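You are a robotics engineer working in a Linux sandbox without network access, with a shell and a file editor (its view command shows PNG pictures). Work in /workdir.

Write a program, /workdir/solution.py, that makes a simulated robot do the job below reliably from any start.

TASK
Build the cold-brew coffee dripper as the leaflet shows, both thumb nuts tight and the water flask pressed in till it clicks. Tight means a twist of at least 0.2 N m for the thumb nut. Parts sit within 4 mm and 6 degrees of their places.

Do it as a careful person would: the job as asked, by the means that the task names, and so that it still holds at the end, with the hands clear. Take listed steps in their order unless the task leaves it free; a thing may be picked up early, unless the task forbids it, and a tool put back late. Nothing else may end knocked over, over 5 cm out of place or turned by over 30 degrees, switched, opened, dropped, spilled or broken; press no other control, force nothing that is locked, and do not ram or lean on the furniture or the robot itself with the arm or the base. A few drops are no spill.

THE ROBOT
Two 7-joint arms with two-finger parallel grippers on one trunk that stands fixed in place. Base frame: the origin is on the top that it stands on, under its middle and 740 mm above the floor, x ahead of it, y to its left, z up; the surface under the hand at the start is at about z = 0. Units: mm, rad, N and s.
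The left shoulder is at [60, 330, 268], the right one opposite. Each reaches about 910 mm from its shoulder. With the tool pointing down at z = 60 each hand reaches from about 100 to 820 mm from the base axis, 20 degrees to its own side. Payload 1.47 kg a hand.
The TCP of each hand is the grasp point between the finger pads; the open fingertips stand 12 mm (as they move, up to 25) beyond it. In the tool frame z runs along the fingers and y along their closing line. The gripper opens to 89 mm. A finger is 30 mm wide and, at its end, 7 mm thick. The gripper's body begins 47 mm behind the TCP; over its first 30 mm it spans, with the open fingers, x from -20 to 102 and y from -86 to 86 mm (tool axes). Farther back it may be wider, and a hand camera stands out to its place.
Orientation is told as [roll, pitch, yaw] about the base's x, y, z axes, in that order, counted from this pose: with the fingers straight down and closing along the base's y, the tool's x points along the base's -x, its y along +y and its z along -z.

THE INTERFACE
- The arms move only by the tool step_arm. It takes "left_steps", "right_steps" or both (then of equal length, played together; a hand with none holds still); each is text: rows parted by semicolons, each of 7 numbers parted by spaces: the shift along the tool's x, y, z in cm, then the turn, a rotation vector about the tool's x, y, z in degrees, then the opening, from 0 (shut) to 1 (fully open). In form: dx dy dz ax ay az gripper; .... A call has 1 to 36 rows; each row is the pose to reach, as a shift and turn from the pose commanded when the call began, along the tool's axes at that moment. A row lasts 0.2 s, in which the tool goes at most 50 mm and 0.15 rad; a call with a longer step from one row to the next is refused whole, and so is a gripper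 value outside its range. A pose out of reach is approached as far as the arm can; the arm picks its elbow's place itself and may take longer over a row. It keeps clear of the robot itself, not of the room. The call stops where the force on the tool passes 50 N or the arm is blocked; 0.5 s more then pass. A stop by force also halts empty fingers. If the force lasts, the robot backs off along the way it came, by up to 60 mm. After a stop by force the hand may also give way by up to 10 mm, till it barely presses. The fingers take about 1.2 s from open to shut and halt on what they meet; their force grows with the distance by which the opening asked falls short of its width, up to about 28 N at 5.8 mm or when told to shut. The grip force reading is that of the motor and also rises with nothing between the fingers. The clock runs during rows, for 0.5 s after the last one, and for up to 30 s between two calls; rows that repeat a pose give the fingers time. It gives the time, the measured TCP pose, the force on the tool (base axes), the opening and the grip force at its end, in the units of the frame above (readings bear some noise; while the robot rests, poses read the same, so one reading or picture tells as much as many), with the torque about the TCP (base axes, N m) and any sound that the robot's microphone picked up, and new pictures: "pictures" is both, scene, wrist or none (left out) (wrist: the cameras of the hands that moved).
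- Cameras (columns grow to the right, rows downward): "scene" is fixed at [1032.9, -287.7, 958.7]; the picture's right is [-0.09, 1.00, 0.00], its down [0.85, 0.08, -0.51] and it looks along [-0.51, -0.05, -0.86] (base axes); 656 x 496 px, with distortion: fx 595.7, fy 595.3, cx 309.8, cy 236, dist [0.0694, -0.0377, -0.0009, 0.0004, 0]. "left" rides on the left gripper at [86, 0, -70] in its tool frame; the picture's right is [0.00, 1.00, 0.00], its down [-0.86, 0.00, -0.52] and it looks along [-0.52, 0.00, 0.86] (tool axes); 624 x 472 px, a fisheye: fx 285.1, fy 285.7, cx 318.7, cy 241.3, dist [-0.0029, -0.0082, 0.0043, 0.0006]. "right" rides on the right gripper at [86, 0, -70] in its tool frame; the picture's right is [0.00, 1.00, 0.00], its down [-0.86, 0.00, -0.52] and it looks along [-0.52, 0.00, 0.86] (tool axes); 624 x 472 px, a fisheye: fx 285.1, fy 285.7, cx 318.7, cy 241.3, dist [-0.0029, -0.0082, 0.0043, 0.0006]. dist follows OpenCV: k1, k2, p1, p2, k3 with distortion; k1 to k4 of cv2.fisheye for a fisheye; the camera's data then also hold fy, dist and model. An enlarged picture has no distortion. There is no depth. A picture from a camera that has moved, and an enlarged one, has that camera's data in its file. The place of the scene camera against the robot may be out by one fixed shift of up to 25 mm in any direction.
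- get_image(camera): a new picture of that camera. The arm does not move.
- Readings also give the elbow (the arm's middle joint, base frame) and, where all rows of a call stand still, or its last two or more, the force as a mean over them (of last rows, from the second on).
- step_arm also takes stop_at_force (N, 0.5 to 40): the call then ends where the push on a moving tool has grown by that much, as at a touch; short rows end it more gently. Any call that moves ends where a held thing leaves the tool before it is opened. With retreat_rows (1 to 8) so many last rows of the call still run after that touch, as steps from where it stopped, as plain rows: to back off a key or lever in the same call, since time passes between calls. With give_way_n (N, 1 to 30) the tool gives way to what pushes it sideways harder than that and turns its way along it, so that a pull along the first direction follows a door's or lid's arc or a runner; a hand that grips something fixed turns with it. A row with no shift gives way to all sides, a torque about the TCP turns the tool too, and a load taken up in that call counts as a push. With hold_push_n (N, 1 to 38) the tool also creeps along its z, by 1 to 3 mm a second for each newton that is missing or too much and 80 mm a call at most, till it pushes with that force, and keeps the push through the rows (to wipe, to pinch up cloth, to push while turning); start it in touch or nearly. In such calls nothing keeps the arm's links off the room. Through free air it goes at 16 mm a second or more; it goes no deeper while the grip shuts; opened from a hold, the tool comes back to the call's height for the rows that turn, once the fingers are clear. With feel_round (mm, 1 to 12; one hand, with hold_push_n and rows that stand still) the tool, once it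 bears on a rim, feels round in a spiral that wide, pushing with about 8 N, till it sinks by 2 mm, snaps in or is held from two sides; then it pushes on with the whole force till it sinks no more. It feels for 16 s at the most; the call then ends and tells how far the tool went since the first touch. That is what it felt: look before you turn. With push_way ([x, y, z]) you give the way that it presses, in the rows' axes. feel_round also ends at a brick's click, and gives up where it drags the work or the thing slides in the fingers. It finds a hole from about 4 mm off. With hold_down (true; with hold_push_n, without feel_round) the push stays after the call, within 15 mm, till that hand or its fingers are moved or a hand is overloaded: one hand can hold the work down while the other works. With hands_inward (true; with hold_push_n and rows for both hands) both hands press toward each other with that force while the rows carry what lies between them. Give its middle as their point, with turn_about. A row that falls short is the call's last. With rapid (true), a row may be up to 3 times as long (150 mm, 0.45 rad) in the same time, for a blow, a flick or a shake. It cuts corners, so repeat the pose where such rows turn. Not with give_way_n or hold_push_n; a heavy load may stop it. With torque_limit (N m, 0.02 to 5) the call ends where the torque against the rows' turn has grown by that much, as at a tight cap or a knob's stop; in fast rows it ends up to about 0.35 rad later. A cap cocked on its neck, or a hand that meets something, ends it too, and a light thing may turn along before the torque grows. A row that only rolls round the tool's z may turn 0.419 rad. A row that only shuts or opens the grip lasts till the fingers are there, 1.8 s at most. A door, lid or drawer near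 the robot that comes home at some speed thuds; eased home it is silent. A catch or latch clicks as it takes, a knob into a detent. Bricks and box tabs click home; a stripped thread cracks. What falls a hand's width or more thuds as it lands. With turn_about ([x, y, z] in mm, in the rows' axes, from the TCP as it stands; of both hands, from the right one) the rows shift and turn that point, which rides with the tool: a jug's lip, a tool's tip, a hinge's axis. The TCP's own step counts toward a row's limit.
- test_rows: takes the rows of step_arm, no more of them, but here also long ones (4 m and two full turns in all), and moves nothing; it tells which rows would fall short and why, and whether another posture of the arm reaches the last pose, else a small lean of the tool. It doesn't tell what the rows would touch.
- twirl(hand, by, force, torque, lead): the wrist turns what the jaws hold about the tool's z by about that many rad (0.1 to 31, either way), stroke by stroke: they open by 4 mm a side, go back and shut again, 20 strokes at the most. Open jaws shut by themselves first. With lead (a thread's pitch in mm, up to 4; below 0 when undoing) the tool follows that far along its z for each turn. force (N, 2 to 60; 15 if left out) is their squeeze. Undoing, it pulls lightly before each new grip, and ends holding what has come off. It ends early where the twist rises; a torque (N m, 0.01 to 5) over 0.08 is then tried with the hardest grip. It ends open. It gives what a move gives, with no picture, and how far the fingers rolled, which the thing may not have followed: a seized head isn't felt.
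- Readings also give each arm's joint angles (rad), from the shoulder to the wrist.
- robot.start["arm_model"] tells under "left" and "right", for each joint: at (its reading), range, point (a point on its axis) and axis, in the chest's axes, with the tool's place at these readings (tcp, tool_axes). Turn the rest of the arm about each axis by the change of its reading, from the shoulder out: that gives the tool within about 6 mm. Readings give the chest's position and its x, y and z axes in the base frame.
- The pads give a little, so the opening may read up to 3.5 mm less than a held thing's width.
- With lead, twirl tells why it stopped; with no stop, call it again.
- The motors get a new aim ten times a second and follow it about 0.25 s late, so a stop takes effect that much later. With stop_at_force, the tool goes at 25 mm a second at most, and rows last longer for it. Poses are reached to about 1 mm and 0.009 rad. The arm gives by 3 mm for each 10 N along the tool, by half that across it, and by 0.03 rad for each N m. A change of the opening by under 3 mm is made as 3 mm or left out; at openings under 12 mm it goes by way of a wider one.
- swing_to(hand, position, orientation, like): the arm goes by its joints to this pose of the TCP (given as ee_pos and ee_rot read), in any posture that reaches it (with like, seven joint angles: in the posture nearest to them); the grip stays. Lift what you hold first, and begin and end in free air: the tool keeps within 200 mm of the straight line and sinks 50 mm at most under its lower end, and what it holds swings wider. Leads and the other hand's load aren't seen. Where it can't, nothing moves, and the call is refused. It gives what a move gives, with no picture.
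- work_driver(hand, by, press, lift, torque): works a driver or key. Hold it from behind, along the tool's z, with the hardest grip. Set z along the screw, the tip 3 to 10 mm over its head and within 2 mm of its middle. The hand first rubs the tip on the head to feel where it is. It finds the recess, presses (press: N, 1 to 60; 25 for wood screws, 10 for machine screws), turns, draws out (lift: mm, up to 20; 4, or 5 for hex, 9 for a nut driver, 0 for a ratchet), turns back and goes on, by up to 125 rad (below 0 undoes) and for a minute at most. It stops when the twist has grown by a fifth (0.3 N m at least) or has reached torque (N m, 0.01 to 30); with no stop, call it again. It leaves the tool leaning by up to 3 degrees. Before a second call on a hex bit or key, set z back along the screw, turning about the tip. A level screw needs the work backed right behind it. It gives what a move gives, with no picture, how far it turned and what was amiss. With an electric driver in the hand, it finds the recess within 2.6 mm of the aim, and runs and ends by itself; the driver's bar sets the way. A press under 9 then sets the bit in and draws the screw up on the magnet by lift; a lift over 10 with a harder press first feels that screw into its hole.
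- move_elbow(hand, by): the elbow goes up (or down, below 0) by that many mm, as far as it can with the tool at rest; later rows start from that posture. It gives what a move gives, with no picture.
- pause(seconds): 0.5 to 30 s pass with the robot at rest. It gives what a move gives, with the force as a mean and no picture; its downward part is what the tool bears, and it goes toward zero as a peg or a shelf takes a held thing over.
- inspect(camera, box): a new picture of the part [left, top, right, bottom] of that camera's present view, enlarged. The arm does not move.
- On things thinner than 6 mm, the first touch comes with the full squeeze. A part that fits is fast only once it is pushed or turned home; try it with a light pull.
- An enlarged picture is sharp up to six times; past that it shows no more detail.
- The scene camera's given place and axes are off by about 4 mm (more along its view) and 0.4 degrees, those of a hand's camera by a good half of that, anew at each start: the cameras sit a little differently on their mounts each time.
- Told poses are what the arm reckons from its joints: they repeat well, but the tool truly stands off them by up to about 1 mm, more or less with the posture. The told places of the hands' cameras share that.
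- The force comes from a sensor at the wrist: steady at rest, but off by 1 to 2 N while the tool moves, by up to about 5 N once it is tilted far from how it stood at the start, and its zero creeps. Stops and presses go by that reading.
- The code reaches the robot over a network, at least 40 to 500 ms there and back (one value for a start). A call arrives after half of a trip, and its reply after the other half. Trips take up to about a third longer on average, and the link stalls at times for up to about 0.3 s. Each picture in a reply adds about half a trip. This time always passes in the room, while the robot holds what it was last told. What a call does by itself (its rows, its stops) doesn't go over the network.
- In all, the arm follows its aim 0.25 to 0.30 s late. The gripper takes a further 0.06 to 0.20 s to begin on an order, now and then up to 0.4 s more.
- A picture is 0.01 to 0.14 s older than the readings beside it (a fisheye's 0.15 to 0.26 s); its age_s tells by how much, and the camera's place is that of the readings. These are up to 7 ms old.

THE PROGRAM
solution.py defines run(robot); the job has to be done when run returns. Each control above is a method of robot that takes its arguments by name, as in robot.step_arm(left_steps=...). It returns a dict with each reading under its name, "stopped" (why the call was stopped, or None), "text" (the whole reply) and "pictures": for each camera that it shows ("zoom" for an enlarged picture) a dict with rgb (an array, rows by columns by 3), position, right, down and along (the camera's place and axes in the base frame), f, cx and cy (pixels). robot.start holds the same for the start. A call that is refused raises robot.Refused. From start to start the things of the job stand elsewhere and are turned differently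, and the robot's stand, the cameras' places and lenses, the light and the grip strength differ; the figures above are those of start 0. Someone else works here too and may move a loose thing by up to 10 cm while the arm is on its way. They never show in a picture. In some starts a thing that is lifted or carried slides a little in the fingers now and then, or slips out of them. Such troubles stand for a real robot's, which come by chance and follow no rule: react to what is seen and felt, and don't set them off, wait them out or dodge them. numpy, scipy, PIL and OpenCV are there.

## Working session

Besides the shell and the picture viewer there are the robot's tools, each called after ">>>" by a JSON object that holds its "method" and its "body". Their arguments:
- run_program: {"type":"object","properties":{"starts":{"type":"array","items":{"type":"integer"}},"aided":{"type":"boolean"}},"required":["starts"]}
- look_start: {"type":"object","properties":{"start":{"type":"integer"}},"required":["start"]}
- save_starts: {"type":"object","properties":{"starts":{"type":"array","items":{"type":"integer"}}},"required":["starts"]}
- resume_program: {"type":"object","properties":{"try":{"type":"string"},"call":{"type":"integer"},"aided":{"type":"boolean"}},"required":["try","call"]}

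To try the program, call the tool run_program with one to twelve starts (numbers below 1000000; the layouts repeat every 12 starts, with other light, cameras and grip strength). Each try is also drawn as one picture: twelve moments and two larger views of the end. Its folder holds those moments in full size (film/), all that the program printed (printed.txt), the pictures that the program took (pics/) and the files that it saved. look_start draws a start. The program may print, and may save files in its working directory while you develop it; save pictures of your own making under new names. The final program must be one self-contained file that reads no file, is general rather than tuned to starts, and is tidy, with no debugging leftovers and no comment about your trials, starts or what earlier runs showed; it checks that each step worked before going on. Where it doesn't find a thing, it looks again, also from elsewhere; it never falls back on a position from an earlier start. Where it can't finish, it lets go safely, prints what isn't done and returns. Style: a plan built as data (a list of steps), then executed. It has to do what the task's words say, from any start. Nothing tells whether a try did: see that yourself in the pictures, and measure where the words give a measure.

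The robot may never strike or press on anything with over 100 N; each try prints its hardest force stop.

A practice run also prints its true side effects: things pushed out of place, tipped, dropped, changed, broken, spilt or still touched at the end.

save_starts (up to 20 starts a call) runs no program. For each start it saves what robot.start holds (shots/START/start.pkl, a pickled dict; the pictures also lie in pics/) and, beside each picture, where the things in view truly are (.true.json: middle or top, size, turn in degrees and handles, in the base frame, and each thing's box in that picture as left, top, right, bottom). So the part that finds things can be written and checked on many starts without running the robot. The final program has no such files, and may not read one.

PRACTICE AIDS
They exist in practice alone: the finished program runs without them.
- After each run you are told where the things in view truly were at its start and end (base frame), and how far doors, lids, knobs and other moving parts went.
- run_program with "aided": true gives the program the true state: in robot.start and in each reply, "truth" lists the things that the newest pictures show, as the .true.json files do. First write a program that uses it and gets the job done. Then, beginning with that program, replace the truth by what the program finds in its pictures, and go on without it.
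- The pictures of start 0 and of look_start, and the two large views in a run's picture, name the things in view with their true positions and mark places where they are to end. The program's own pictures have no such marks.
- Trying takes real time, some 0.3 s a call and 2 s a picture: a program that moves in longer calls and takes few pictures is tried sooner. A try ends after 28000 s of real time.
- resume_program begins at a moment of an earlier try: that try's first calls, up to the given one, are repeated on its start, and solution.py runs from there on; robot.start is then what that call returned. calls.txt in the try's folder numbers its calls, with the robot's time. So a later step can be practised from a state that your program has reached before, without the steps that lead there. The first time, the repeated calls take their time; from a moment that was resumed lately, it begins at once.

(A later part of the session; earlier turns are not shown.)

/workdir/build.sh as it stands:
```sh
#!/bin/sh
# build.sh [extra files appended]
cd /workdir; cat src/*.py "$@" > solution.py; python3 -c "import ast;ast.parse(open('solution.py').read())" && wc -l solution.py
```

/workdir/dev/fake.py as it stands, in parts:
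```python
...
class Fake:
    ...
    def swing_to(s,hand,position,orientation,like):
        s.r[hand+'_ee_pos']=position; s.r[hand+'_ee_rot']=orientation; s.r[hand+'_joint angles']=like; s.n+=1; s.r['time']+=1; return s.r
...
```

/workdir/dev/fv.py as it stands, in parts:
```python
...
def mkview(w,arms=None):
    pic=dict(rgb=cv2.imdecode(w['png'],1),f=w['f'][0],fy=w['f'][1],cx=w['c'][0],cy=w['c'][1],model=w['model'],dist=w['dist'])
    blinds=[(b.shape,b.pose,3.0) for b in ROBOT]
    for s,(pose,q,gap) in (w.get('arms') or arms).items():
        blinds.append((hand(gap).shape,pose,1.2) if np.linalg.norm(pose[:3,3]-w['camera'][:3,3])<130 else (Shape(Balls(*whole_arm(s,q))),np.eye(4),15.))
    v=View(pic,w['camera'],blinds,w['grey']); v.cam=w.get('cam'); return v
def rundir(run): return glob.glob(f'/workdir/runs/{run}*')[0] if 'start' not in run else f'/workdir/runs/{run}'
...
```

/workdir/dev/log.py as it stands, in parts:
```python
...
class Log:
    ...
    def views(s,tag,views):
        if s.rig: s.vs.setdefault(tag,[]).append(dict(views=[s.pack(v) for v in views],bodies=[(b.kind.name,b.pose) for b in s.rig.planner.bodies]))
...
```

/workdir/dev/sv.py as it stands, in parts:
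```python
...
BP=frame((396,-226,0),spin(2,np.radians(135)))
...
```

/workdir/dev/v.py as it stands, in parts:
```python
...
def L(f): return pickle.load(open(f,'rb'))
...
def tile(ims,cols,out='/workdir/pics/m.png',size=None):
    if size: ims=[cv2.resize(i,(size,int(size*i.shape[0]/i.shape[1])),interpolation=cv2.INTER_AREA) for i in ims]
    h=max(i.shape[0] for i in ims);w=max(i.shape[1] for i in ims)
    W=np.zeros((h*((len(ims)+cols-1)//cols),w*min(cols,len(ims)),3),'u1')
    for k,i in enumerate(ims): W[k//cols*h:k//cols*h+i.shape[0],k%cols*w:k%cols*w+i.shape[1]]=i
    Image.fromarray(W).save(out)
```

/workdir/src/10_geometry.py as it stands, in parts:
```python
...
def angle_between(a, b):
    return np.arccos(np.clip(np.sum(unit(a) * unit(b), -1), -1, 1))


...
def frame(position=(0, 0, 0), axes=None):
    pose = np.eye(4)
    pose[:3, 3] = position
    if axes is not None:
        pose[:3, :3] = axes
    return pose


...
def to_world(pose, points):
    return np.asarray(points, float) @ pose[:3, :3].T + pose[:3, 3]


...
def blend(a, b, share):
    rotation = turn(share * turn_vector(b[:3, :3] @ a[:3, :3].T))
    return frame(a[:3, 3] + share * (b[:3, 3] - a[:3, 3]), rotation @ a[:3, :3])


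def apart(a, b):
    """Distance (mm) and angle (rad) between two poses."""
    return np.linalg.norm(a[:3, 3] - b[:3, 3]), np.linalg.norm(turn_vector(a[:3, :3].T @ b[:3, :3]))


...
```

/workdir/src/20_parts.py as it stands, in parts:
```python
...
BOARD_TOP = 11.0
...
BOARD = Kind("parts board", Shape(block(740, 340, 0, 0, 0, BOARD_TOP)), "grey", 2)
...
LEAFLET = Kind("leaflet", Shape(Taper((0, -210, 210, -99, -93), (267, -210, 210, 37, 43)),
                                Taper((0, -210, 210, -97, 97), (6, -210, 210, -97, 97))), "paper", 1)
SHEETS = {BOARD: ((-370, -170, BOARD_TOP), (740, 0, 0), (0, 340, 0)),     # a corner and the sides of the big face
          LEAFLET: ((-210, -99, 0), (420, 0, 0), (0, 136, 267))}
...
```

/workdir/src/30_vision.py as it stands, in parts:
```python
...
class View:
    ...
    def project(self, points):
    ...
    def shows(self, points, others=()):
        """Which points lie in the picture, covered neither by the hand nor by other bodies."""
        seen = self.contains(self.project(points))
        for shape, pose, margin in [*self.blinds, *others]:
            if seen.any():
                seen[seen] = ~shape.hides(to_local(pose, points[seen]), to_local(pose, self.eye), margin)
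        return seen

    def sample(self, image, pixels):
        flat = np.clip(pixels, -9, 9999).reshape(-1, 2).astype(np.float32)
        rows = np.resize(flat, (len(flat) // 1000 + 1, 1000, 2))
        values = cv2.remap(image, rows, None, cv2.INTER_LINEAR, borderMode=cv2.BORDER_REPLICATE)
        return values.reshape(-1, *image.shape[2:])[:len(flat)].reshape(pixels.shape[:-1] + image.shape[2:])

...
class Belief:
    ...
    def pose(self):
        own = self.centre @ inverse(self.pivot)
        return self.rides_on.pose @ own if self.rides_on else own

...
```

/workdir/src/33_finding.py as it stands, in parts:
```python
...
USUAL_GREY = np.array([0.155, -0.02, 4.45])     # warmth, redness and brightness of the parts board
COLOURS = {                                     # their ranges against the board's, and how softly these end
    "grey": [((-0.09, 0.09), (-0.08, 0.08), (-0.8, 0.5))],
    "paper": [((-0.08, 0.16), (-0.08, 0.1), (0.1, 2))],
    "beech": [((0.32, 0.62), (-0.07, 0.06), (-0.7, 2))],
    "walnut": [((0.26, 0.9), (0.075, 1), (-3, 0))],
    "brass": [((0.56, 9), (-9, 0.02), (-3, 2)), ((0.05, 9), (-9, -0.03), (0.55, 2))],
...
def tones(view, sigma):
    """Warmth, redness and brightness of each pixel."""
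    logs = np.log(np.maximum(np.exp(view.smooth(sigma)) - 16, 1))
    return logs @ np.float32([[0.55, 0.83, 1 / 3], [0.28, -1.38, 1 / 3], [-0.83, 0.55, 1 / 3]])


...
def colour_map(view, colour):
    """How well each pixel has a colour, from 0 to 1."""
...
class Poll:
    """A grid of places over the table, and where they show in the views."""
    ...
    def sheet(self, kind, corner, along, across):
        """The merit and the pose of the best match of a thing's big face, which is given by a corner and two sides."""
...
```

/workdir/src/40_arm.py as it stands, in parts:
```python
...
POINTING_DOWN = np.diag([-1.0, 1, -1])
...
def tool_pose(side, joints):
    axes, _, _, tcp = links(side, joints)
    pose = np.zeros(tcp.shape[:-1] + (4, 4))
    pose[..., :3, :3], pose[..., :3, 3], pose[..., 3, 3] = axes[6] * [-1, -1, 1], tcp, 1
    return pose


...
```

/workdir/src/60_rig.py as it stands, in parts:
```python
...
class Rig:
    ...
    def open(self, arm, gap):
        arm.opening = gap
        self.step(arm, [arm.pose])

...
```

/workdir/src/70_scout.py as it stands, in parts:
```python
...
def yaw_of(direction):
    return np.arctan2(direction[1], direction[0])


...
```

```bash
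cd /workdir/dev && cat > t18.py <<'EOF'
from v import *
rec=L(glob.glob('/workdir/runs/019*/rec.pkl')[0])
np.set_printoptions(precision=2)
for a,q,r,msg,dt in rec:
    path=np.linspace(a,q,40); P=tool_pose('right',path); p=P[:,:3,3]
    d=np.linalg.norm(p-np.linspace(p[0],p[-1],40),axis=1).max()
    if r is None or np.abs(r-q).max()>.04 or d>190 or abs(q[5])<.3: print(a[4:],q[4:],'dev %.0f sink %.0f'%(d,p[[0,-1],2].min()-p[:,2].min()),None if r is None else (r-q).round(2),msg,round(dt,1))
EOF
python3 t18.py
```

```text
[-0.62  0.39 -2.02] [ 0.2  -0.3  -0.26] dev 229 sink 0 [ 0.02  0.01 -0.02 -0.   -0.01 -0.    0.01] None 2.9
[ 0.19 -0.3  -0.26] [-1.51 -1.51  0.28] dev 139 sink 0 [-0.07 -0.01  0.08  0.   -0.01  0.02 -0.  ] None 3.5
[-1.52 -1.49  0.28] [-2.9  -0.46  0.93] dev 70 sink 0 [-0.04  0.02 -0.02  0.01  0.13 -0.01 -0.12] None 3.1
[-2.78 -0.47  0.81] [-2.9  -0.59  0.76] dev 43 sink 0 [ 0.1  -0.01 -0.11  0.01  0.02  0.01 -0.02] None 2.6
[-2.88 -0.58  0.74] [0.5  0.62 1.1 ] dev 192 sink 0 [ 0.01  0.   -0.    0.   -0.01 -0.    0.01] None 5.5
[0.49 0.62 1.1 ] [ 1.03 -1.3   0.74] dev 205 sink 0 [-0.04  0.    0.01  0.01  0.02  0.02  0.02] None 3.0
[-0.56  1.58  0.75] [0.28 0.29 1.94] dev 91 sink 2 [-0.03 -0.    0.02 -0.    0.03  0.01 -0.01] None 2.3
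[0.3  0.29 1.93] [1.34 0.19 1.13] dev 23 sink 0 [ 0.02 -0.   -0.02  0.   -0.01  0.    0.01] None 2.9
[1.33 0.19 1.13] [ 2.9  -0.44  1.32] dev 109 sink 0 [ 0.03 -0.01  0.01  0.01 -0.08 -0.    0.07] None 3.3
[ 2.13 -0.72  2.28] [ 1.96 -1.41  1.77] dev 42 sink 0 [-0.05  0.    0.02 -0.    0.02  0.03 -0.01] None 2.0
[ 2.68 -1.51 -1.06] [ 2.9  -1.31 -1.81] dev 20 sink 0 [ 0.05 -0.01 -0.02  0.   -0.03 -0.01  0.03] None 1.7
[ 2.89 -1.51 -1.56] [ 1.34 -0.06 -2.9 ] dev 93 sink 3 [-0.01 -0.    0.01  0.01 -0.02  0.01  0.02] None 2.6
[ 1.32 -0.05 -2.88] [-0.09  0.09 -2.51] dev 33 sink 0 [-0.07 -0.    0.07  0.    0.01 -0.01 -0.02] None 2.5
[-0.08  0.08 -2.52] [-1.03  0.29 -2.9 ] dev 47 sink 0 [ 0.01  0.   -0.01  0.   -0.02  0.    0.01] None 2.8
[-1.35 -0.46 -1.07] [-1.65 -1.35 -0.94] dev 57 sink 0 [-0.05  0.    0.04  0.    0.01 -0.01  0.  ] None 2.0
[-1.24 -1.03 -2.51] [-1.56 -0.03 -2.9 ] dev 63 sink 0 [ 0.02 -0.   -0.02 -0.   -0.01 -0.    0.01] None 2.8
[-1.57 -0.03 -2.89] [-2.9 -1.3 -2.9] dev 82 sink 4 [-0.08 -0.    0.09  0.   -0.02  0.    0.02] None 3.2
[-2.91 -1.15 -2.89] [-2.9  -1.51 -2.9 ] dev 69 sink 0 [-0.06  0.    0.05  0.    0.01 -0.   -0.01] None 2.1
[-2.83 -1.51 -2.9 ] [-2.   -1.19 -0.94] dev 42 sink 0 [-0.04  0.    0.05 -0.01 -0.01  0.    0.01] None 3.0
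[-2.9  -1.51 -2.9 ] [-2.77 -0.21 -2.9 ] dev 55 sink 0 [-0.01  0.01  0.02 -0.01 -0.04 -0.01  0.04] None 2.3
[-2.81 -0.22 -2.86] [-2.9  -1.09 -2.5 ] dev 40 sink 0 [-0.04  0.    0.03  0.01  0.02  0.   -0.02] None 2.0
[-2.19 -0.72 -2.71] [ 0.31  0.07 -1.61] dev 168 sink 0 [ 0.05 -0.   -0.05  0.   -0.08  0.    0.06] None 4.5
[ 0.23  0.07 -1.55] [-0.3   0.29 -1.31] dev 35 sink 0 [ 0.01 -0.   -0.01  0.01  0.01 -0.01 -0.01] None 2.3
[-0.29  0.28 -1.32] [ 1.77 -0.26 -1.36] dev 96 sink 0 [ 0.24 -0.   -0.24  0.02 -0.08 -0.    0.08] None 3.1
[ 1.69 -0.26 -1.28] [ 2.69  0.19 -1.11] dev 41 sink 0 [-0.04 -0.01  0.03  0.    0.    0.    0.01] None 2.0
[ 0.92  0.97 -2.9 ] [-0.9   2.15 -2.9 ] dev 161 sink 117 [ 0.19  0.08 -0.09 -0.02 -0.04  0.11  0.08] None 3.3
[-1.44  2.09 -1.57] [-2.35  0.26 -0.59] dev 85 sink 0 [ 0.04 -0.   -0.04  0.    0.02  0.   -0.02] None 2.9
[-2.33  0.27 -0.61] [-2.59 -0.67  1.7 ] dev 43 sink 0 [-0.09  0.01  0.02  0.02  0.11 -0.02 -0.09] None 3.3
[-2.48 -0.69  1.61] [-2.47 -0.96  2.56] dev 65 sink 0 [-0.05  0.01 -0.01  0.01  0.06 -0.02 -0.04] None 2.7
[-2.41 -0.98  2.52] [-2.29 -0.81  2.89] dev 62 sink 0 [ 0.03  0.   -0.04  0.    0.01 -0.01 -0.01] None 2.8
[-1.34 -1.51  2.9 ] [-1.08 -1.51  2.36] dev 48 sink 0 [-0.04 -0.5   0.13  0.38  3.09  2.86 -3.09] None 5.0
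[2.47 0.73 0.23] [1.06 0.17 0.56] dev 90 sink 0 [-0.01  0.    0.01 -0.    0.    0.   -0.  ] None 2.6
[1.06 0.18 0.56] [ 2.87 -0.45  1.63] dev 96 sink 0 [ 0.02  0.    0.01 -0.   -0.09 -0.01  0.07] None 3.0
[ 2.9  -1.13  2.4 ] [ 2.9  -1.32  2.27] dev 18 sink 0 [ 0.24  0.   -0.23  0.01 -0.02 -0.    0.02] None 1.3
[ 2.37 -1.5   2.88] [ 1.27 -1.51  2.9 ] dev 56 sink 1 None it found no way there; nothing moved 0
[ 2.37 -1.5   2.88] [ 1.69 -1.51  2.61] dev 18 sink 0 [-1.43 -0.36  0.13 -0.15  1.35  0.71 -0.94] None 3.8
[ 2.32 -0.78  0.6 ] [ 1.75 -0.21  0.45] dev 85 sink 0 [-0.05 -0.    0.05  0.01 -0.02  0.    0.03] None 2.1
[ 1.35 -1.51  2.89] [ 2.2  -1.13  1.87] dev 48 sink 0 [-0.12 -0.    0.12  0.    0.   -0.    0.  ] None 2.8
[ 2.15 -1.5   1.51] [ 2.9  -1.51  2.9 ] dev 146 sink 0 [ 0.27 -0.   -0.29 -0.    0.02  0.01 -0.02] None 2.6
[ 2.93 -1.5   2.71] [ 2.61 -0.11  0.3 ] dev 62 sink 0 [-0.03  0.    0.03  0.01 -0.06  0.    0.07] None 4.3
[ 2.55 -0.11  0.38] [ 2.39 -0.11  1.32] dev 19 sink 0 [-0.   -0.   -0.    0.01 -0.    0.01  0.  ] None 2.2
[ 2.39 -0.1   1.32] [1.97 0.03 0.91] dev 41 sink 0 [-0.02 -0.    0.02 -0.    0.    0.    0.  ] None 1.4
[1.97 0.03 0.91] [ 0.25 -0.35 -2.1 ] dev 45 sink 0 [-0.09  0.    0.08  0.   -0.03  0.    0.02] None 4.3
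[-0.42  1.21 -0.69] [-0.59  0.15  0.7 ] dev 90 sink 0 [-1.52 -0.31  0.4  -0.66 -1.09 -1.09  1.95] None 5.4
[-1.69 -0.94  2.64] [-1.8  -0.89  1.18] dev 195 sink 0 [-0.01 -0.    0.01  0.    0.    0.   -0.01] None 3.2
[-1.8  -0.89  1.17] [ 0.57 -0.05  2.29] dev 177 sink 0 [ 0.03 -0.   -0.04  0.   -0.04 -0.    0.04] None 3.7
[ 0.52 -0.05  2.33] [1.38 0.87 2.65] dev 48 sink 28 [-0.04 -0.    0.04  0.   -0.01 -0.01  0.  ] None 2.1
[1.37 0.86 2.65] [0.5  0.14 1.47] dev 212 sink 0 [-0.01  0.01  0.01 -0.    0.02  0.   -0.02] None 3.1
[0.52 0.14 1.46] [-0.03  0.42 -2.21] dev 131 sink 0 [ 0.12  0.   -0.11  0.   -0.02 -0.    0.01] None 5.7
[-0.06  0.42 -2.2 ] [-1.17 -0.02 -2.68] dev 45 sink 0 [ 0.01  0.   -0.01 -0.   -0.01  0.01  0.  ] None 2.2
[-1.76 -0.49 -2.35] [-0.54  0.06 -2.9 ] dev 99 sink 0 [ 0.03  0.   -0.02 -0.    0.01 -0.   -0.01] None 2.2
[-1.32  0.89 -2.91] [-2.9   0.45 -2.9 ] dev 82 sink 0 [ 0.05  0.   -0.04 -0.    0.01  0.   -0.02] None 3.5
[-0.98  1.19 -2.92] [-0.38  0.1  -2.9 ] dev 67 sink 0 [ 0.01  0.   -0.01 -0.   -0.    0.01 -0.  ] None 2.2
[-0.38  0.1  -2.91] [-0.08 -0.43 -2.9 ] dev 41 sink 0 [-0.06 -0.01  0.04 -0.   -0.06  0.    0.08] None 1.5
```

```bash
cd /workdir && sed -n 185,196p runs/017_start24/calls.txt; grep -B3 -A2 REFUSED runs/017_start33/log.txt | cut -c1-170 | head -40; cat > dev/x_swing2.py <<'EOF'
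def run(robot):
    st=robot.start; np.set_printoptions(precision=2,suppress=True)
    cur=[np.array(st['right_joint angles'])]
    print(cur[0],st['right_finger_gap'])
    def go(q,tag):
        q=np.array(q); pose=tool_pose('right',q)
        ang=Rotation.from_matrix(pose[:3,:3]@POINTING_DOWN).as_euler('xyz')
        try:
            r=robot.swing_to(hand='right',position=pose[:3,3].tolist(),orientation=ang.tolist(),like=q.tolist())
            cur[0]=np.array(r['right_joint angles']); print(tag,'ok',q[4:],np.abs(cur[0]-q).max().round(2),r['stopped']); return True
        except robot.Refused as e:
            print(tag,'REF',q[4:]); return False
    a=np.array([0.33,-0.3,0.42,2.06,2.28,-1.07,-1.]); b=np.array([0.33,-0.3,0.02,1.71,-0.43,2.02,-0.38])
    go(a,'a')
    for t in (1,.8,.6,.5,.4,.3,.2,.1):
        if go(a+t*(b-a),f'direct{t}'): break
    for k in range(12):
        t+=.08
        if t>1: break
        go(a+t*(b-a),f'inc{t:.2f}')
    q=cur[0].copy()
    for d in (3,2,1.5,1,.5):
        p=q.copy(); p[6]+=d
        if go(p,f'roll{d}'): break
EOF
./build.sh dev/log.py dev/x_swing2.py
```

```text
185 385.6 s step_arm
186 387.2 s step_arm
187 389.9 s step_arm
188 391.0 s pause
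189 391.1 s get_image
190 392.8 s swing_to
191 394.2 s swing_to
192 395.4 s swing_to
193 396.3 s step_arm
194 398.2 s swing_to
195 399.3 s pause
196 399.4 s get_image
   [365] t768 step_arm l {'left_steps': 5, 'stop_at_force': 15} -> [138.7, 167.2, 90.3] F[0.1, 0.5, 0.1] g55.0  
  fit#70 track_held grounds glass | 0.82 p1.2 [-2.8 -0.6 -2.5] [-0.3  2.4  0. ]
   [368] t772 swing_to l {} -> [151.1, 155.9, 132.0] F[-0.1, 0.4, 0.3] g55.0  
REFUSED Refused: it found no way there; nothing moved [ 1.36 -0.3   0.39  2.76  2.67 -0.77 -1.83] [ 0.68 -0.18  0.35  2.27  2.08  0.13 -0.62]
   [369] t776 swing_to l {} -> [419.1, 82.6, 480.1] F[0.3, 0.8, 1.3] g55.0  
   [370] t779 swing_to l {} -> [359.9, -256.3, 265.2] F[0.5, 2.1, 2.1] g55.0  
--
   [460] t945 step_arm r {'right_steps': 5, 'stop_at_force': 15} -> [598.4, -132.0, 79.6] F[0.1, -1.5, -1.3] g26.9  
  fit#105 track_held thumb nut | 0.83 p1.2 [ 0.3 -0.1 -0.1] [ 0.2 -0.2  0. ]
   [463] t948 swing_to r {} -> [622.7, -98.0, 171.1] F[-0.2, -1.3, -1.0] g26.9  
REFUSED Refused: it found no way there; nothing moved [ 0.71  0.56 -0.01  1.68 -1.11  1.24  2.4 ] [ 0.33  0.49 -0.06  1.76  0.16  1.36  0.19]
   [464] t950 swing_to r {} -> [579.3, -163.8, 197.8] F[0.3, -1.1, -0.2] g26.9  
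   [465] t953 swing_to r {} -> [492.3, -176.4, 93.0] F[-1.0, -0.4, -0.5] g26.9  
--
   [1152] t2761 step_arm r {'right_steps': 1} -> [451.4, -160.5, 39.6] F[-1.7, -1.9, -1.3] g26.9  
   [1153] t2763 step_arm r {'right_steps': 5, 'stop_at_force': 15} -> [450.8, -160.3, 89.2] F[-1.7, -1.9, -2.0] g26.9  
  fit#270 track_held thumb nut | 0.84 p1.2 [ 0.3 -0.  -0.2] [ 0.3 -0.1 -0. ]
REFUSED Refused: it found no way there; nothing moved [ 1.35  0.51 -0.53  2.14 -0.78  1.21  2.49] [ 1.13  0.37 -0.59  2.08 -0.24  1.03 -0.88]
   [1156] t2766 swing_to r {} -> [463.0, -116.2, 131.0] F[-2.0, -1.7, -1.5] g26.9  
REFUSED Refused: it found no way there; nothing moved [ 1.35  0.33 -0.53  2.13 -0.77  1.14  2.49] [ 1.13  0.37 -0.59  2.08 -0.24  1.03 -0.88]
   [1157] t2769 swing_to r {} -> [481.1, -104.2, 166.1] F[-1.7, -1.3, -1.0] g26.9  
   [1158] t2772 swing_to r {} -> [473.6, -158.2, 92.9] F[-2.3, -1.6, -1.2] g26.9  
2451 solution.py
```

```bash
cd /workdir/dev && cat > t16.py <<'EOF'
from v import *
import re
seen=set()
for f in glob.glob('/workdir/runs/017*/log.txt'):
    for l in open(f):
        if l.startswith('REFUSED'):
            a,b=[np.array(x.split(),float) for x in re.findall(r'\[([^\]]*)\]',l)]
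            key=tuple(np.round(np.r_[a,b]*1.2))
            if key in seen: continue
            seen.add(key)
            path=np.linspace(a,b,40); P=tool_pose('right',path); g=P[:,2,:3]
            t0=np.degrees(angle_between(g,g[0])); t1=np.degrees(angle_between(g,g[-1]))
            geo=max(np.degrees(apart(P[k],blend(P[0],P[-1],k/39))[1]) for k in range(40))
            print(f[-10:-8],a[[4,5,6]],b[[1,4,5,6]],'end %.0f max %.0f  near-end %.0f excess %.0f geo %.0f'%(t0[-1],t0.max(),np.minimum(t0,t1).max(),(t0+t1).max()-t0[-1],geo))
EOF
python3 t16.py
```

```text
33 [ 2.67 -0.77 -1.83] [-0.18  2.08  0.13 -0.62] end 79 max 79  near-end 40 excess 3 geo 7
33 [-1.11  1.24  2.4 ] [0.49 0.16 1.36 0.19] end 85 max 85  near-end 54 excess 24 geo 26
33 [-0.78  1.21  2.49] [ 0.37 -0.24  1.03 -0.88] end 90 max 93  near-end 61 excess 33 geo 20
33 [-0.77  1.14  2.49] [ 0.37 -0.24  1.03 -0.88] end 78 max 81  near-end 55 excess 35 geo 16
30 [-2.72 -0.94  1.03] [-0.68 -0.86  0.19  1.28] end 55 max 55  near-end 39 excess 23 geo 18
30 [-2.72 -0.94  1.03] [-0.79 -0.94  0.03  1.59] end 87 max 87  near-end 52 excess 20 geo 16
30 [-2.72 -0.94  1.03] [-0.83 -0.74  0.22  1.04] end 64 max 64  near-end 43 excess 23 geo 20
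24 [ 2.29 -0.85 -1.02] [ 0.27  0.93  0.51 -0.7 ] end 30 max 36  near-end 15 excess 11 geo 18
24 [ 2.29 -0.85 -1.02] [-0.25  0.93  0.3  -0.7 ] end 51 max 53  near-end 33 excess 19 geo 18
24 [ 2.29 -0.93 -1.01] [ 0.27  0.93  0.51 -0.7 ] end 22 max 29  near-end 10 excess 15 geo 18
24 [ 2.29 -0.93 -1.01] [-0.05  0.93  0.39 -0.7 ] end 31 max 38  near-end 20 excess 20 geo 18
24 [ 2.28 -1.   -1.01] [-0.05  0.93  0.39 -0.7 ] end 23 max 32  near-end 16 excess 23 geo 18
24 [ 2.19 -0.93 -0.93] [ 0.3   0.86  0.49 -0.63] end 32 max 38  near-end 16 excess 11 geo 19
24 [ 2.19 -0.93 -0.93] [-0.22  0.86  0.28 -0.63] end 48 max 51  near-end 33 excess 22 geo 20
24 [ 2.19 -1.   -0.94] [ 0.3   0.86  0.49 -0.63] end 24 max 30  near-end 12 excess 14 geo 18
24 [ 2.19 -1.   -0.94] [-0.01  0.86  0.36 -0.63] end 28 max 36  near-end 18 excess 22 geo 19
24 [ 2.15 -0.93 -0.89] [ 0.3   0.83  0.49 -0.61] end 31 max 37  near-end 16 excess 12 geo 19
24 [ 2.15 -0.93 -0.89] [-0.22  0.83  0.28 -0.61] end 46 max 49  near-end 32 excess 23 geo 20
24 [ 2.15 -1.   -0.9 ] [ 0.3   0.83  0.49 -0.61] end 24 max 29  near-end 12 excess 14 geo 18
24 [ 2.15 -1.   -0.9 ] [-0.01  0.83  0.37 -0.61] end 25 max 35  near-end 17 excess 23 geo 19
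24 [ 2.12 -0.95 -0.85] [ 0.28  1.29  0.45 -0.23] end 56 max 56  near-end 28 excess 1 geo 13
24 [ 2.11 -1.02 -0.84] [ 0.28  1.29  0.45 -0.23] end 54 max 54  near-end 27 excess 1 geo 13
24 [ 2.11 -1.02 -0.84] [-0.03  1.29  0.33 -0.23] end 53 max 53  near-end 27 excess 0 geo 14
24 [ 2.12 -1.18 -0.87] [ 0.12  1.3   0.38 -0.24] end 45 max 45  near-end 23 excess 2 geo 13
24 [ 2.12 -1.27 -0.85] [-0.31  1.3   0.25 -0.23] end 25 max 26  near-end 12 excess 6 geo 13
24 [ 2.12 -1.26 -0.85] [-0.38  0.82  0.23 -0.59] end 30 max 30  near-end 25 excess 22 geo 17
24 [ 2.11 -1.34 -0.84] [-0.77  0.81  0.07 -0.58] end 54 max 54  near-end 35 excess 17 geo 18
24 [ 2.1  -1.43 -0.83] [-0.88  1.05  0.05 -0.29] end 28 max 29  near-end 23 excess 20 geo 18
24 [ 1.46 -0.82 -1.28] [-0.88  1.05  0.05 -0.29] end 17 max 17  near-end 8 excess 6 geo 10
24 [ 1.46 -0.82 -1.28] [-0.88  0.73  0.35 -0.52] end 31 max 31  near-end 19 excess 10 geo 15
24 [ 1.49 -1.18 -2.28] [-0.63  0.01  1.67  0.24] end 116 max 116  near-end 55 excess 41 geo 78
24 [ 1.49 -1.18 -2.28] [-0.8   0.75  0.17 -1.02] end 20 max 26  near-end 25 excess 30 geo 23
24 [ 1.53 -1.28 -2.26] [-0.9   0.76  0.15 -1.01] end 41 max 42  near-end 34 excess 28 geo 28
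24 [ 1.55 -1.34 -2.26] [-1.3   0.78  0.01 -1.01] end 55 max 55  near-end 36 excess 18 geo 27
24 [ 1.55 -1.33 -2.25] [-1.04  0.73  0.02 -1.26] end 66 max 66  near-end 40 excess 15 geo 26
```

>>> {"method": "resume_program", "body": {"try": "017_start24", "call": 192, "aided": true}}

```text
start 24: the program ran to its end; ended at 413 s after 19 calls; force stops 0; side effects: tower post0 is still touched; picture: runs/020_start24/film.png
truly, at the start (base frame, mm): stepped post middle [438.0, -184.0, 27.0], turned 51.0 degrees; stepped post middle [484.0, -138.0, 27.0], turned 51.0 degrees; small carafe middle [196.0, -309.0, 44.0], turned 161.0 degrees; wide shelf middle [509.0, -396.0, 24.0], turned -135.0 degrees; grounds glass middle [225.0, -95.0, 46.0], turned 175.0 degrees; drip sieve middle [378.0, 0.0, 31.0], turned -56.0 degrees; narrow shelf middle [587.0, -474.0, 24.0], turned -135.0 degrees; drip valve middle [170.0, -218.0, 34.0], turned -98.0 degrees; flask lid middle [77.0, -112.0, 26.0], turned 15.0 degrees; thumb nut middle [709.0, -375.0, 19.0], turned -100.0 degrees; thumb nut middle [697.0, -249.0, 8.0], turned 62.0 degrees; water flask middle [200.0, 70.0, 40.0], turned -165.0 degrees; dripper leaflet middle [377.0, -683.0, 133.0], turned 137.0 degrees; dripper parts board middle [396.0, -226.0, 20.0], turned 135.0 degrees; dripper plinth middle [354.0, -269.0, 30.0], turned 135.0 degrees
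truly, at the end (base frame, mm): stepped post middle [381.0, -322.0, 441.0], turned -48.0 degrees; stepped post middle [301.0, -216.0, 142.0], turned -135.0 degrees; small carafe middle [196.0, -309.0, 44.0], turned 161.0 degrees; wide shelf middle [509.0, -396.0, 24.0], turned -135.0 degrees; grounds glass middle [225.0, -95.0, 46.0], turned 175.0 degrees; drip sieve middle [378.0, 0.0, 31.0], turned -56.0 degrees; narrow shelf middle [587.0, -474.0, 24.0], turned -135.0 degrees; drip valve middle [170.0, -218.0, 34.0], turned -98.0 degrees; flask lid middle [77.0, -112.0, 26.0], turned 15.0 degrees; thumb nut middle [709.0, -375.0, 19.0], turned -100.0 degrees; thumb nut middle [697.0, -249.0, 8.0], turned 62.0 degrees; water flask middle [196.0, 70.0, 40.0], turned 180.0 degrees; dripper plinth middle [354.0, -269.0, 30.0], turned 135.0 degrees
[ 0.33 -0.11  0.42  2.06  2.29 -1.06 -1.02] 16.0
a ok [ 2.28 -1.07 -1.  ] 0.01 None
direct1 REF [-0.43  2.02 -0.38]
direct0.8 REF [ 0.11  1.4  -0.5 ]
direct0.6 REF [ 0.65  0.78 -0.63]
direct0.5 REF [ 0.92  0.47 -0.69]
direct0.4 REF [ 1.2   0.17 -0.75]
direct0.3 REF [ 1.47 -0.14 -0.81]
direct0.2 ok [ 1.74 -0.45 -0.88] 0.01 None
inc0.28 ok [ 1.52 -0.2  -0.83] 0.02 None
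inc0.36 ok [ 1.3   0.04 -0.78] 0.02 None
inc0.44 ok [ 1.09  0.29 -0.73] 0.0 None
inc0.52 ok [ 0.87  0.54 -0.68] 0.04 None
inc0.60 ok [ 0.65  0.78 -0.63] 0.01 None
inc0.68 ok [ 0.44  1.03 -0.58] 0.04 None
inc0.76 ok [ 0.22  1.28 -0.53] 0.03 None
inc0.84 ok [ 0.    1.53 -0.48] 0.01 None
inc0.92 ok [-0.21  1.77 -0.43] 0.01 None
inc1.00 ok [-0.43  2.02 -0.38] 0.03 None
roll3 ok [-0.42  2.02  2.61] 0.03 None
```

```bash
cd /workdir/dev && cat fv.py t5.py && cat > t19.py <<'EOF'
from fv import *
def unpack(run,tag,k=0):
    d=L(glob.glob(f'/workdir/runs/{run}*/views.pkl')[0])[tag][k]
    return [mkview(p) for p in d['views']],d
EOF
grep -h "^sheets\|^plinth" ../runs/017_start{24,25,30,33}/log.txt | cut -c1-150
```

```text
"""fv.py run cols idx... : overlay logged fits"""
from sv import *
BYNAME={k.name:k for k in globals().values() if isinstance(k,Kind)}
def mkview(w,arms=None):
    pic=dict(rgb=cv2.imdecode(w['png'],1),f=w['f'][0],fy=w['f'][1],cx=w['c'][0],cy=w['c'][1],model=w['model'],dist=w['dist'])
    blinds=[(b.shape,b.pose,3.0) for b in ROBOT]
    for s,(pose,q,gap) in (w.get('arms') or arms).items():
        blinds.append((hand(gap).shape,pose,1.2) if np.linalg.norm(pose[:3,3]-w['camera'][:3,3])<130 else (Shape(Balls(*whole_arm(s,q))),np.eye(4),15.))
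    v=View(pic,w['camera'],blinds,w['grey']); v.cam=w.get('cam'); return v
def rundir(run): return glob.glob(f'/workdir/runs/{run}*')[0] if 'start' not in run else f'/workdir/runs/{run}'
def getfit(run,i,F={}):
    if run not in F: F[run]=L(rundir(run)+'/fits.pkl')
    e=F[run][i]
    return e,[mkview(w,e['arms']) for w in e['views']]
def overlay(v,items,spacing=2.5):
    im=np.clip(v.rgb*1.3,0,255).astype('u1')
    for k,(s,p) in enumerate(items):
        pts,_=visible_edges(s,p,v,[(a,b,.5) for j,(a,b) in enumerate(items) if j!=k],spacing)
        for u in v.project(to_world(p,pts)): cv2.circle(im,tuple(int(round(a*16)) for a in u),14,[(255,0,0),(0,255,0),(0,255,255),(255,0,255)][k%4],-1,cv2.LINE_AA,4)
    return im
if __name__=='__main__':
    ims=[]; run=sys.argv[1]
    for i in sys.argv[3:]:
        if ':' in i: run,i=i.split(':')
        e,vs=getfit(run,int(i))
        for v in vs[:2]:
            im=overlay(v,[(BYNAME[n].shape,p) for n,p,*_ in e['items']])
            cv2.putText(im,f"{i} {e['tag']} "+' '.join('%.2f'%a for a in e['ag']),(4,20),0,.7,(255,255,0),2,cv2.LINE_AA); ims.append(im)
    tile(ims,int(sys.argv[2]),size=min(624,1800//int(sys.argv[2])))
from fv import *
import resource
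exec(open('log.py').read())
REF=L('ref.pkl')
def grey_of(vs,board):
    rng=np.random.default_rng(0); p=to_world(board,np.c_[rng.uniform(-360,360,1500),rng.uniform(-160,160,1500),np.full(1500,11)])
    return np.median(np.vstack([v.sample(tones(v,.8),v.project(p[v.shows(p)])) for v in vs]),0)
ORDER=(NARROW_SHELF,WIDE_SHELF,POST,POST,FLASK,LID,GLASS,CARAFE,VALVE,NUT,NUT,SIEVE)
def data(a):
    if 'start' in a:
        e=L(rundir(a)+'/views.pkl')['tour'][0]; s=int(a.split('start')[1])%12
        return s,[mkview(w) for w in e['views']],[Body(BYNAME[n],p) for n,p in e['bodies']]
    s=int(a); V,P,info=calibrated(s)
    vs=[v for v in V if v.tag=='wide' and v.cam=='right']; g=grey_of(vs,BP)
    for v in vs: v.grey=g
    ref=[Body(BYNAME[n],p) for n,p,a in REF[s]]; board=[b for b in ref if b.kind is BOARD][0]
    return s,vs,[Body(TABLE,board.pose),board,Body(FIXTURES,board.pose),*[b for b in ref if b.kind in (LEAFLET,PLINTH)]]
def one(a):
    s,vs,known=data(a); out=[]; T=truth(s); t0=time.time()
    board=[b for b in known if b.kind is BOARD][0]
    t=time.time(); poll=Poll(vs,board.pose,(560,380),[b for b in known if b.kind is LEAFLET]); out.append('%s poll %.1f'%(a,time.time()-t))
    for k in ORDER:
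        t=time.time(); res=[]
        for sp in poll.spots(k,known,5):
            m,p=recognise(k,vs,sp,known)
            if p is None: continue
            b=Body(k,p); r=min([r for r in T if KINDS[r['name']] is k],key=lambda r:np.linalg.norm(r['centre']-b.middle))
            res.append((m,np.linalg.norm(r['centre']-b.middle),abs(np.degrees(b.tilt)-r['tilt']),b))
            if m>0.95: break
        best=sorted(res,key=lambda r:-r[0])[:1]
        known+=[r[3] for r in best]
        bad=not best or any(r[1]>4 or r[2]>8 for r in best)
        if bad or len(res)>1 or best[0][0]<.8: out.append('  %s %-13s %4.1fs '%('BAD' if bad else '   ',k.name,time.time()-t)+' | '.join('%.2f %.0f %.0f'%r[:3] for r in res))
    out[0]+=' total %.0fs %dMB'%(time.time()-t0,resource.getrusage(0).ru_maxrss/1e3)
    return '\n'.join(out)
if __name__=='__main__':
    from multiprocessing import Pool
    for r in Pool(2).imap(one,sys.argv[1:]): print(r)
sheets ('parts board', (0.81), ([ 388., -230.,    0.]), 135) ('leaflet', (0.78), ([ 364., -698.,    0.]), 141)
plinth 0.93 [[  -0.71   -0.71   -0.    354.67]  [   0.71   -0.71   -0.   -272.01]  [  -0.     -0.      1.     11.08]  [   0.      0.      0.      1.  
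sheets ('parts board', (0.86), ([ 388., -230.,    0.]), 135) ('leaflet', (0.89), ([ 388., -722.,    0.]), 141)
plinth 0.94 [[  -0.71   -0.7     0.    349.73]  [   0.7    -0.71    0.   -268.33]  [  -0.      0.      1.     12.01]  [   0.      0.      0.      1.  
sheets ('parts board', (0.73), ([ 388., -218.,    0.]), 135) ('leaflet', (0.87), ([ 424., -710.,    0.]), 138)
plinth 0.98 [[  -0.71   -0.71    0.    351.84]  [   0.71   -0.71   -0.   -267.56]  [   0.     -0.      1.     11.49]  [   0.      0.      0.      1.  
sheets ('parts board', (0.78), ([ 400., -230.,    0.]), 135) ('leaflet', (0.82), ([ 328., -674.,    0.]), 144)
plinth 0.95 [[  -0.71   -0.71   -0.    354.33]  [   0.71   -0.71   -0.   -268.83]  [   0.     -0.      1.      9.34]  [   0.      0.      0.      1.  
```

```bash
cd /workdir/dev && cat > t19.py <<'EOF'
from fv import *
def unpack(run,tag,k=0):
    d=L(rundir(run)+'/views.pkl')[tag][k]
    return [mkview(p) for p in d['views']],d
if __name__=='__main__':
    ims=[]
    for run in ('017_start26','017_start27','017_start30'):
        vs,d=unpack(run,'over')
        for v in vs[:1]+vs[2:3]:
            p=to_world(BP,np.random.default_rng(0).uniform([-360,-160,11],[360,160,11],(1500,3)))
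            print(run,v.cam,v.grey,np.median(v.sample(tones(v,.8),v.project(p[v.shows(p)])),0))
            v.grey=USUAL_GREY
            ims+=[v.rgb,np.repeat((colour_map(v,'grey')*255).astype('u1')[...,None],3,2)]
    tile(ims,4,size=450)
EOF
python3 t19.py
```

```text
017_start26 scene [ 0.155 -0.02   4.45 ] [ 0.097 -0.024  4.679]
017_start26 right [ 0.155 -0.02   4.45 ] [ 0.084 -0.038  4.388]
017_start27 scene [ 0.155 -0.02   4.45 ] [0.119 0.014 4.399]
017_start27 right [ 0.155 -0.02   4.45 ] [ 0.074 -0.025  4.498]
017_start30 scene [ 0.155 -0.02   4.45 ] [ 0.157 -0.036  4.737]
017_start30 right [ 0.155 -0.02   4.45 ] [ 0.189 -0.012  4.782]
```

View /workdir/pics/m.png

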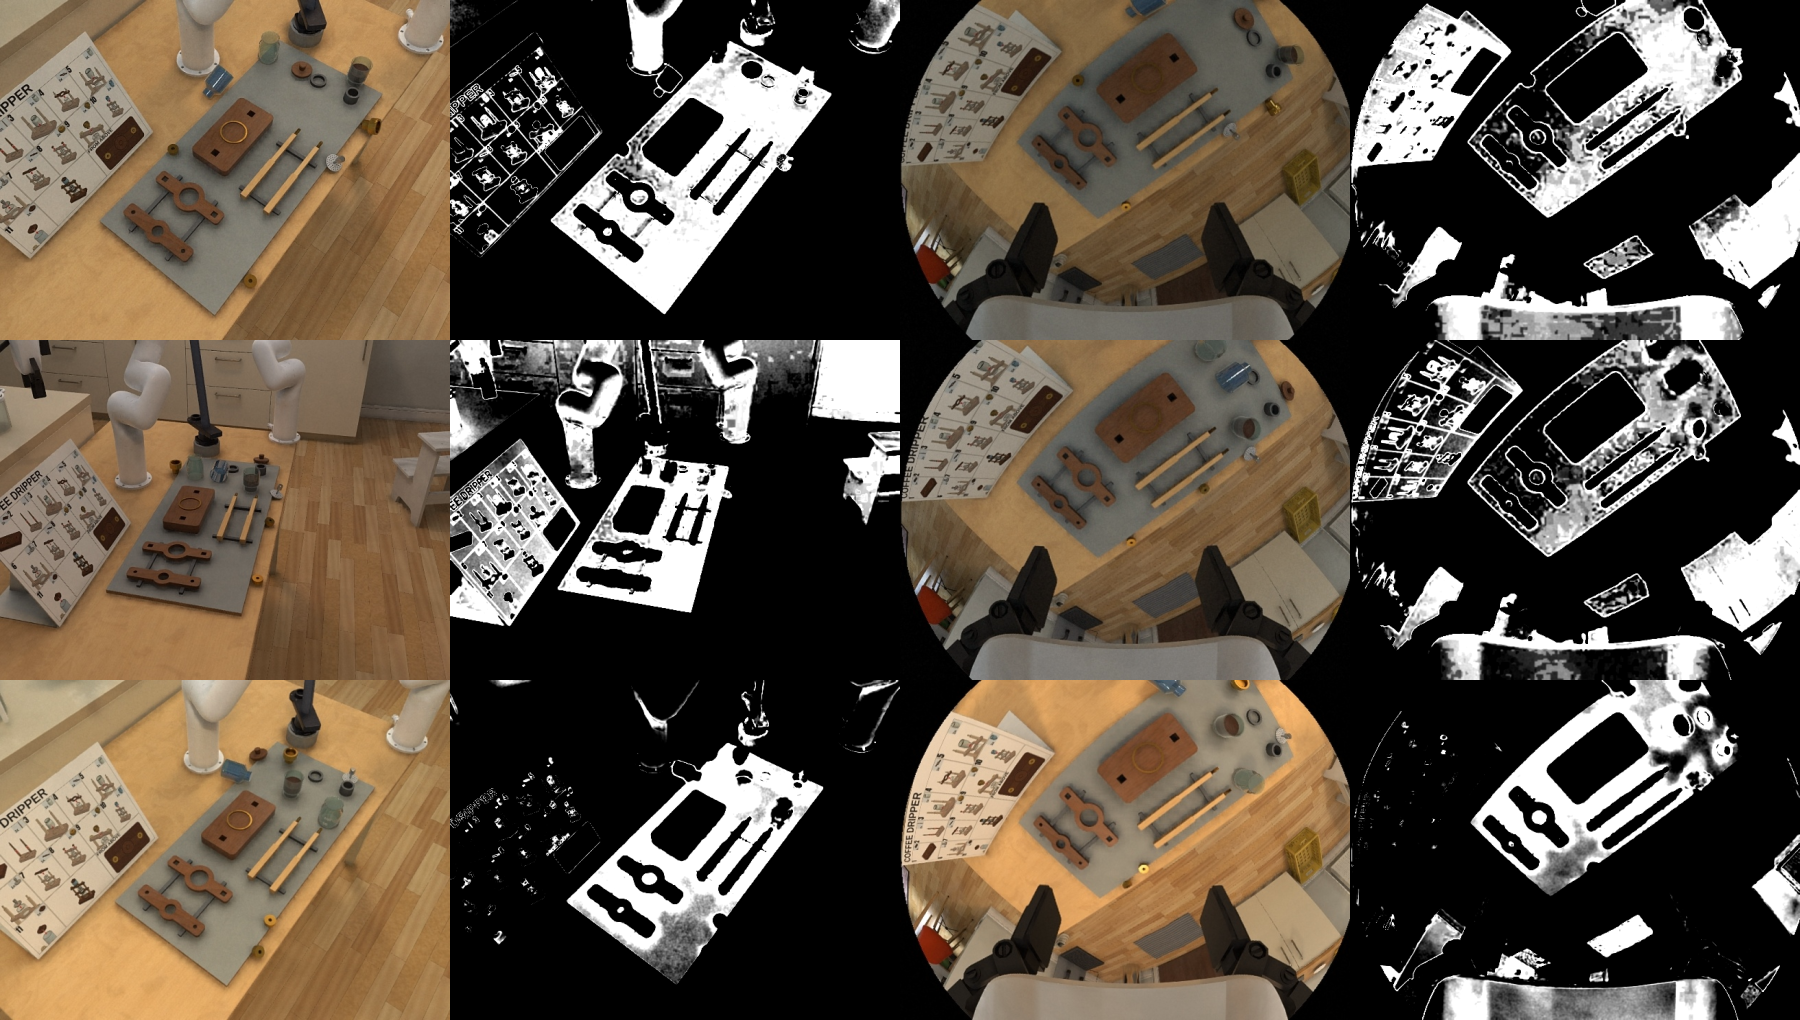

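```bash
cd /workdir/dev && cat sub.py && cat > t20.py <<'EOF'
from t19 import *
COLOURS['grey']=[((-0.25,0.17),(-0.12,0.12),(-1,0.7))]
for run in ['017_start%d'%k for k in (24,25,26,27,30,33)]+['015_start0']:
    vs,d=unpack(run,'over')
    for v in vs: v.grey=USUAL_GREY
    t=time.time()
    poll = Poll(vs, frame((400, 0, 0)), (600, 950), [], 12, np.arange(BOARD_TOP, 300, 36))
    m,p=poll.sheet(BOARD,*SHEETS[BOARD])
    pts=to_world(p,list(itertools.product(range(-360, 361, 15), range(-160, 161, 15), [BOARD_TOP])))
    for grp in (vs[:1],vs[1:]):
        g=np.median(np.vstack([v.sample(tones(v,.8),v.project(pts[v.shows(pts)])) for v in grp]),0)
        for v in grp: v.grey=g
    colour_map.cache_clear()
    m2,p2=poll.sheet(LEAFLET,*SHEETS[LEAFLET])
    # runner-up: mask
    poll = Poll(vs, frame((700, 550, 0)), (300, 400), [], 12, np.arange(BOARD_TOP, 300, 36))
    for v in vs: v.grey=USUAL_GREY
    colour_map.cache_clear()
    m3,p3=poll.sheet(BOARD,*SHEETS[BOARD])
    print(run,'%.2f'%m,p[:2,3],round(np.degrees(yaw_of(p[:3,0]))),g,'%.2f'%m2,p2[:2,3],round(np.degrees(yaw_of(p2[:3,0]))),'other %.2f'%m3,p3[:2,3])
EOF
python3 t20.py
```

```text
def sub(f,a,b,n=1):
    f='/workdir/'+f; s=open(f).read(); assert a in s,(f,a); open(f,'w').write(s.replace(a,b,n))
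017_start24 0.84 [ 388. -230.] 135 [ 0.195 -0.026  4.471] 0.81 [ 352. -698.] 141 other 0.35 [676. 678.]
017_start25 0.91 [ 388. -230.] 135 [ 0.13  -0.013  4.598] 0.82 [ 388. -722.] 141 other 0.59 [712. 594.]
017_start26 0.94 [ 388. -230.] 135 [ 0.085 -0.038  4.368] 0.81 [ 376. -698.] 138 other 0.57 [700. 558.]
017_start27 0.90 [ 400. -230.] 135 [ 0.076 -0.024  4.479] 0.81 [ 352. -674.] 141 other 0.54 [712. 606.]
017_start30 0.94 [ 388. -218.] 135 [ 0.19  -0.009  4.795] 0.82 [ 424. -710.] 141 other 0.51 [712. 618.]
017_start33 0.86 [ 400. -230.] 135 [ 0.125 -0.05   4.621] 0.73 [ 328. -674.] 144 other 0.48 [700. 666.]
015_start0 0.90 [ 388. -230.] 135 [ 0.135 -0.02   4.405] 0.82 [ 364. -698.] 138 other 0.58 [688. 570.]
```

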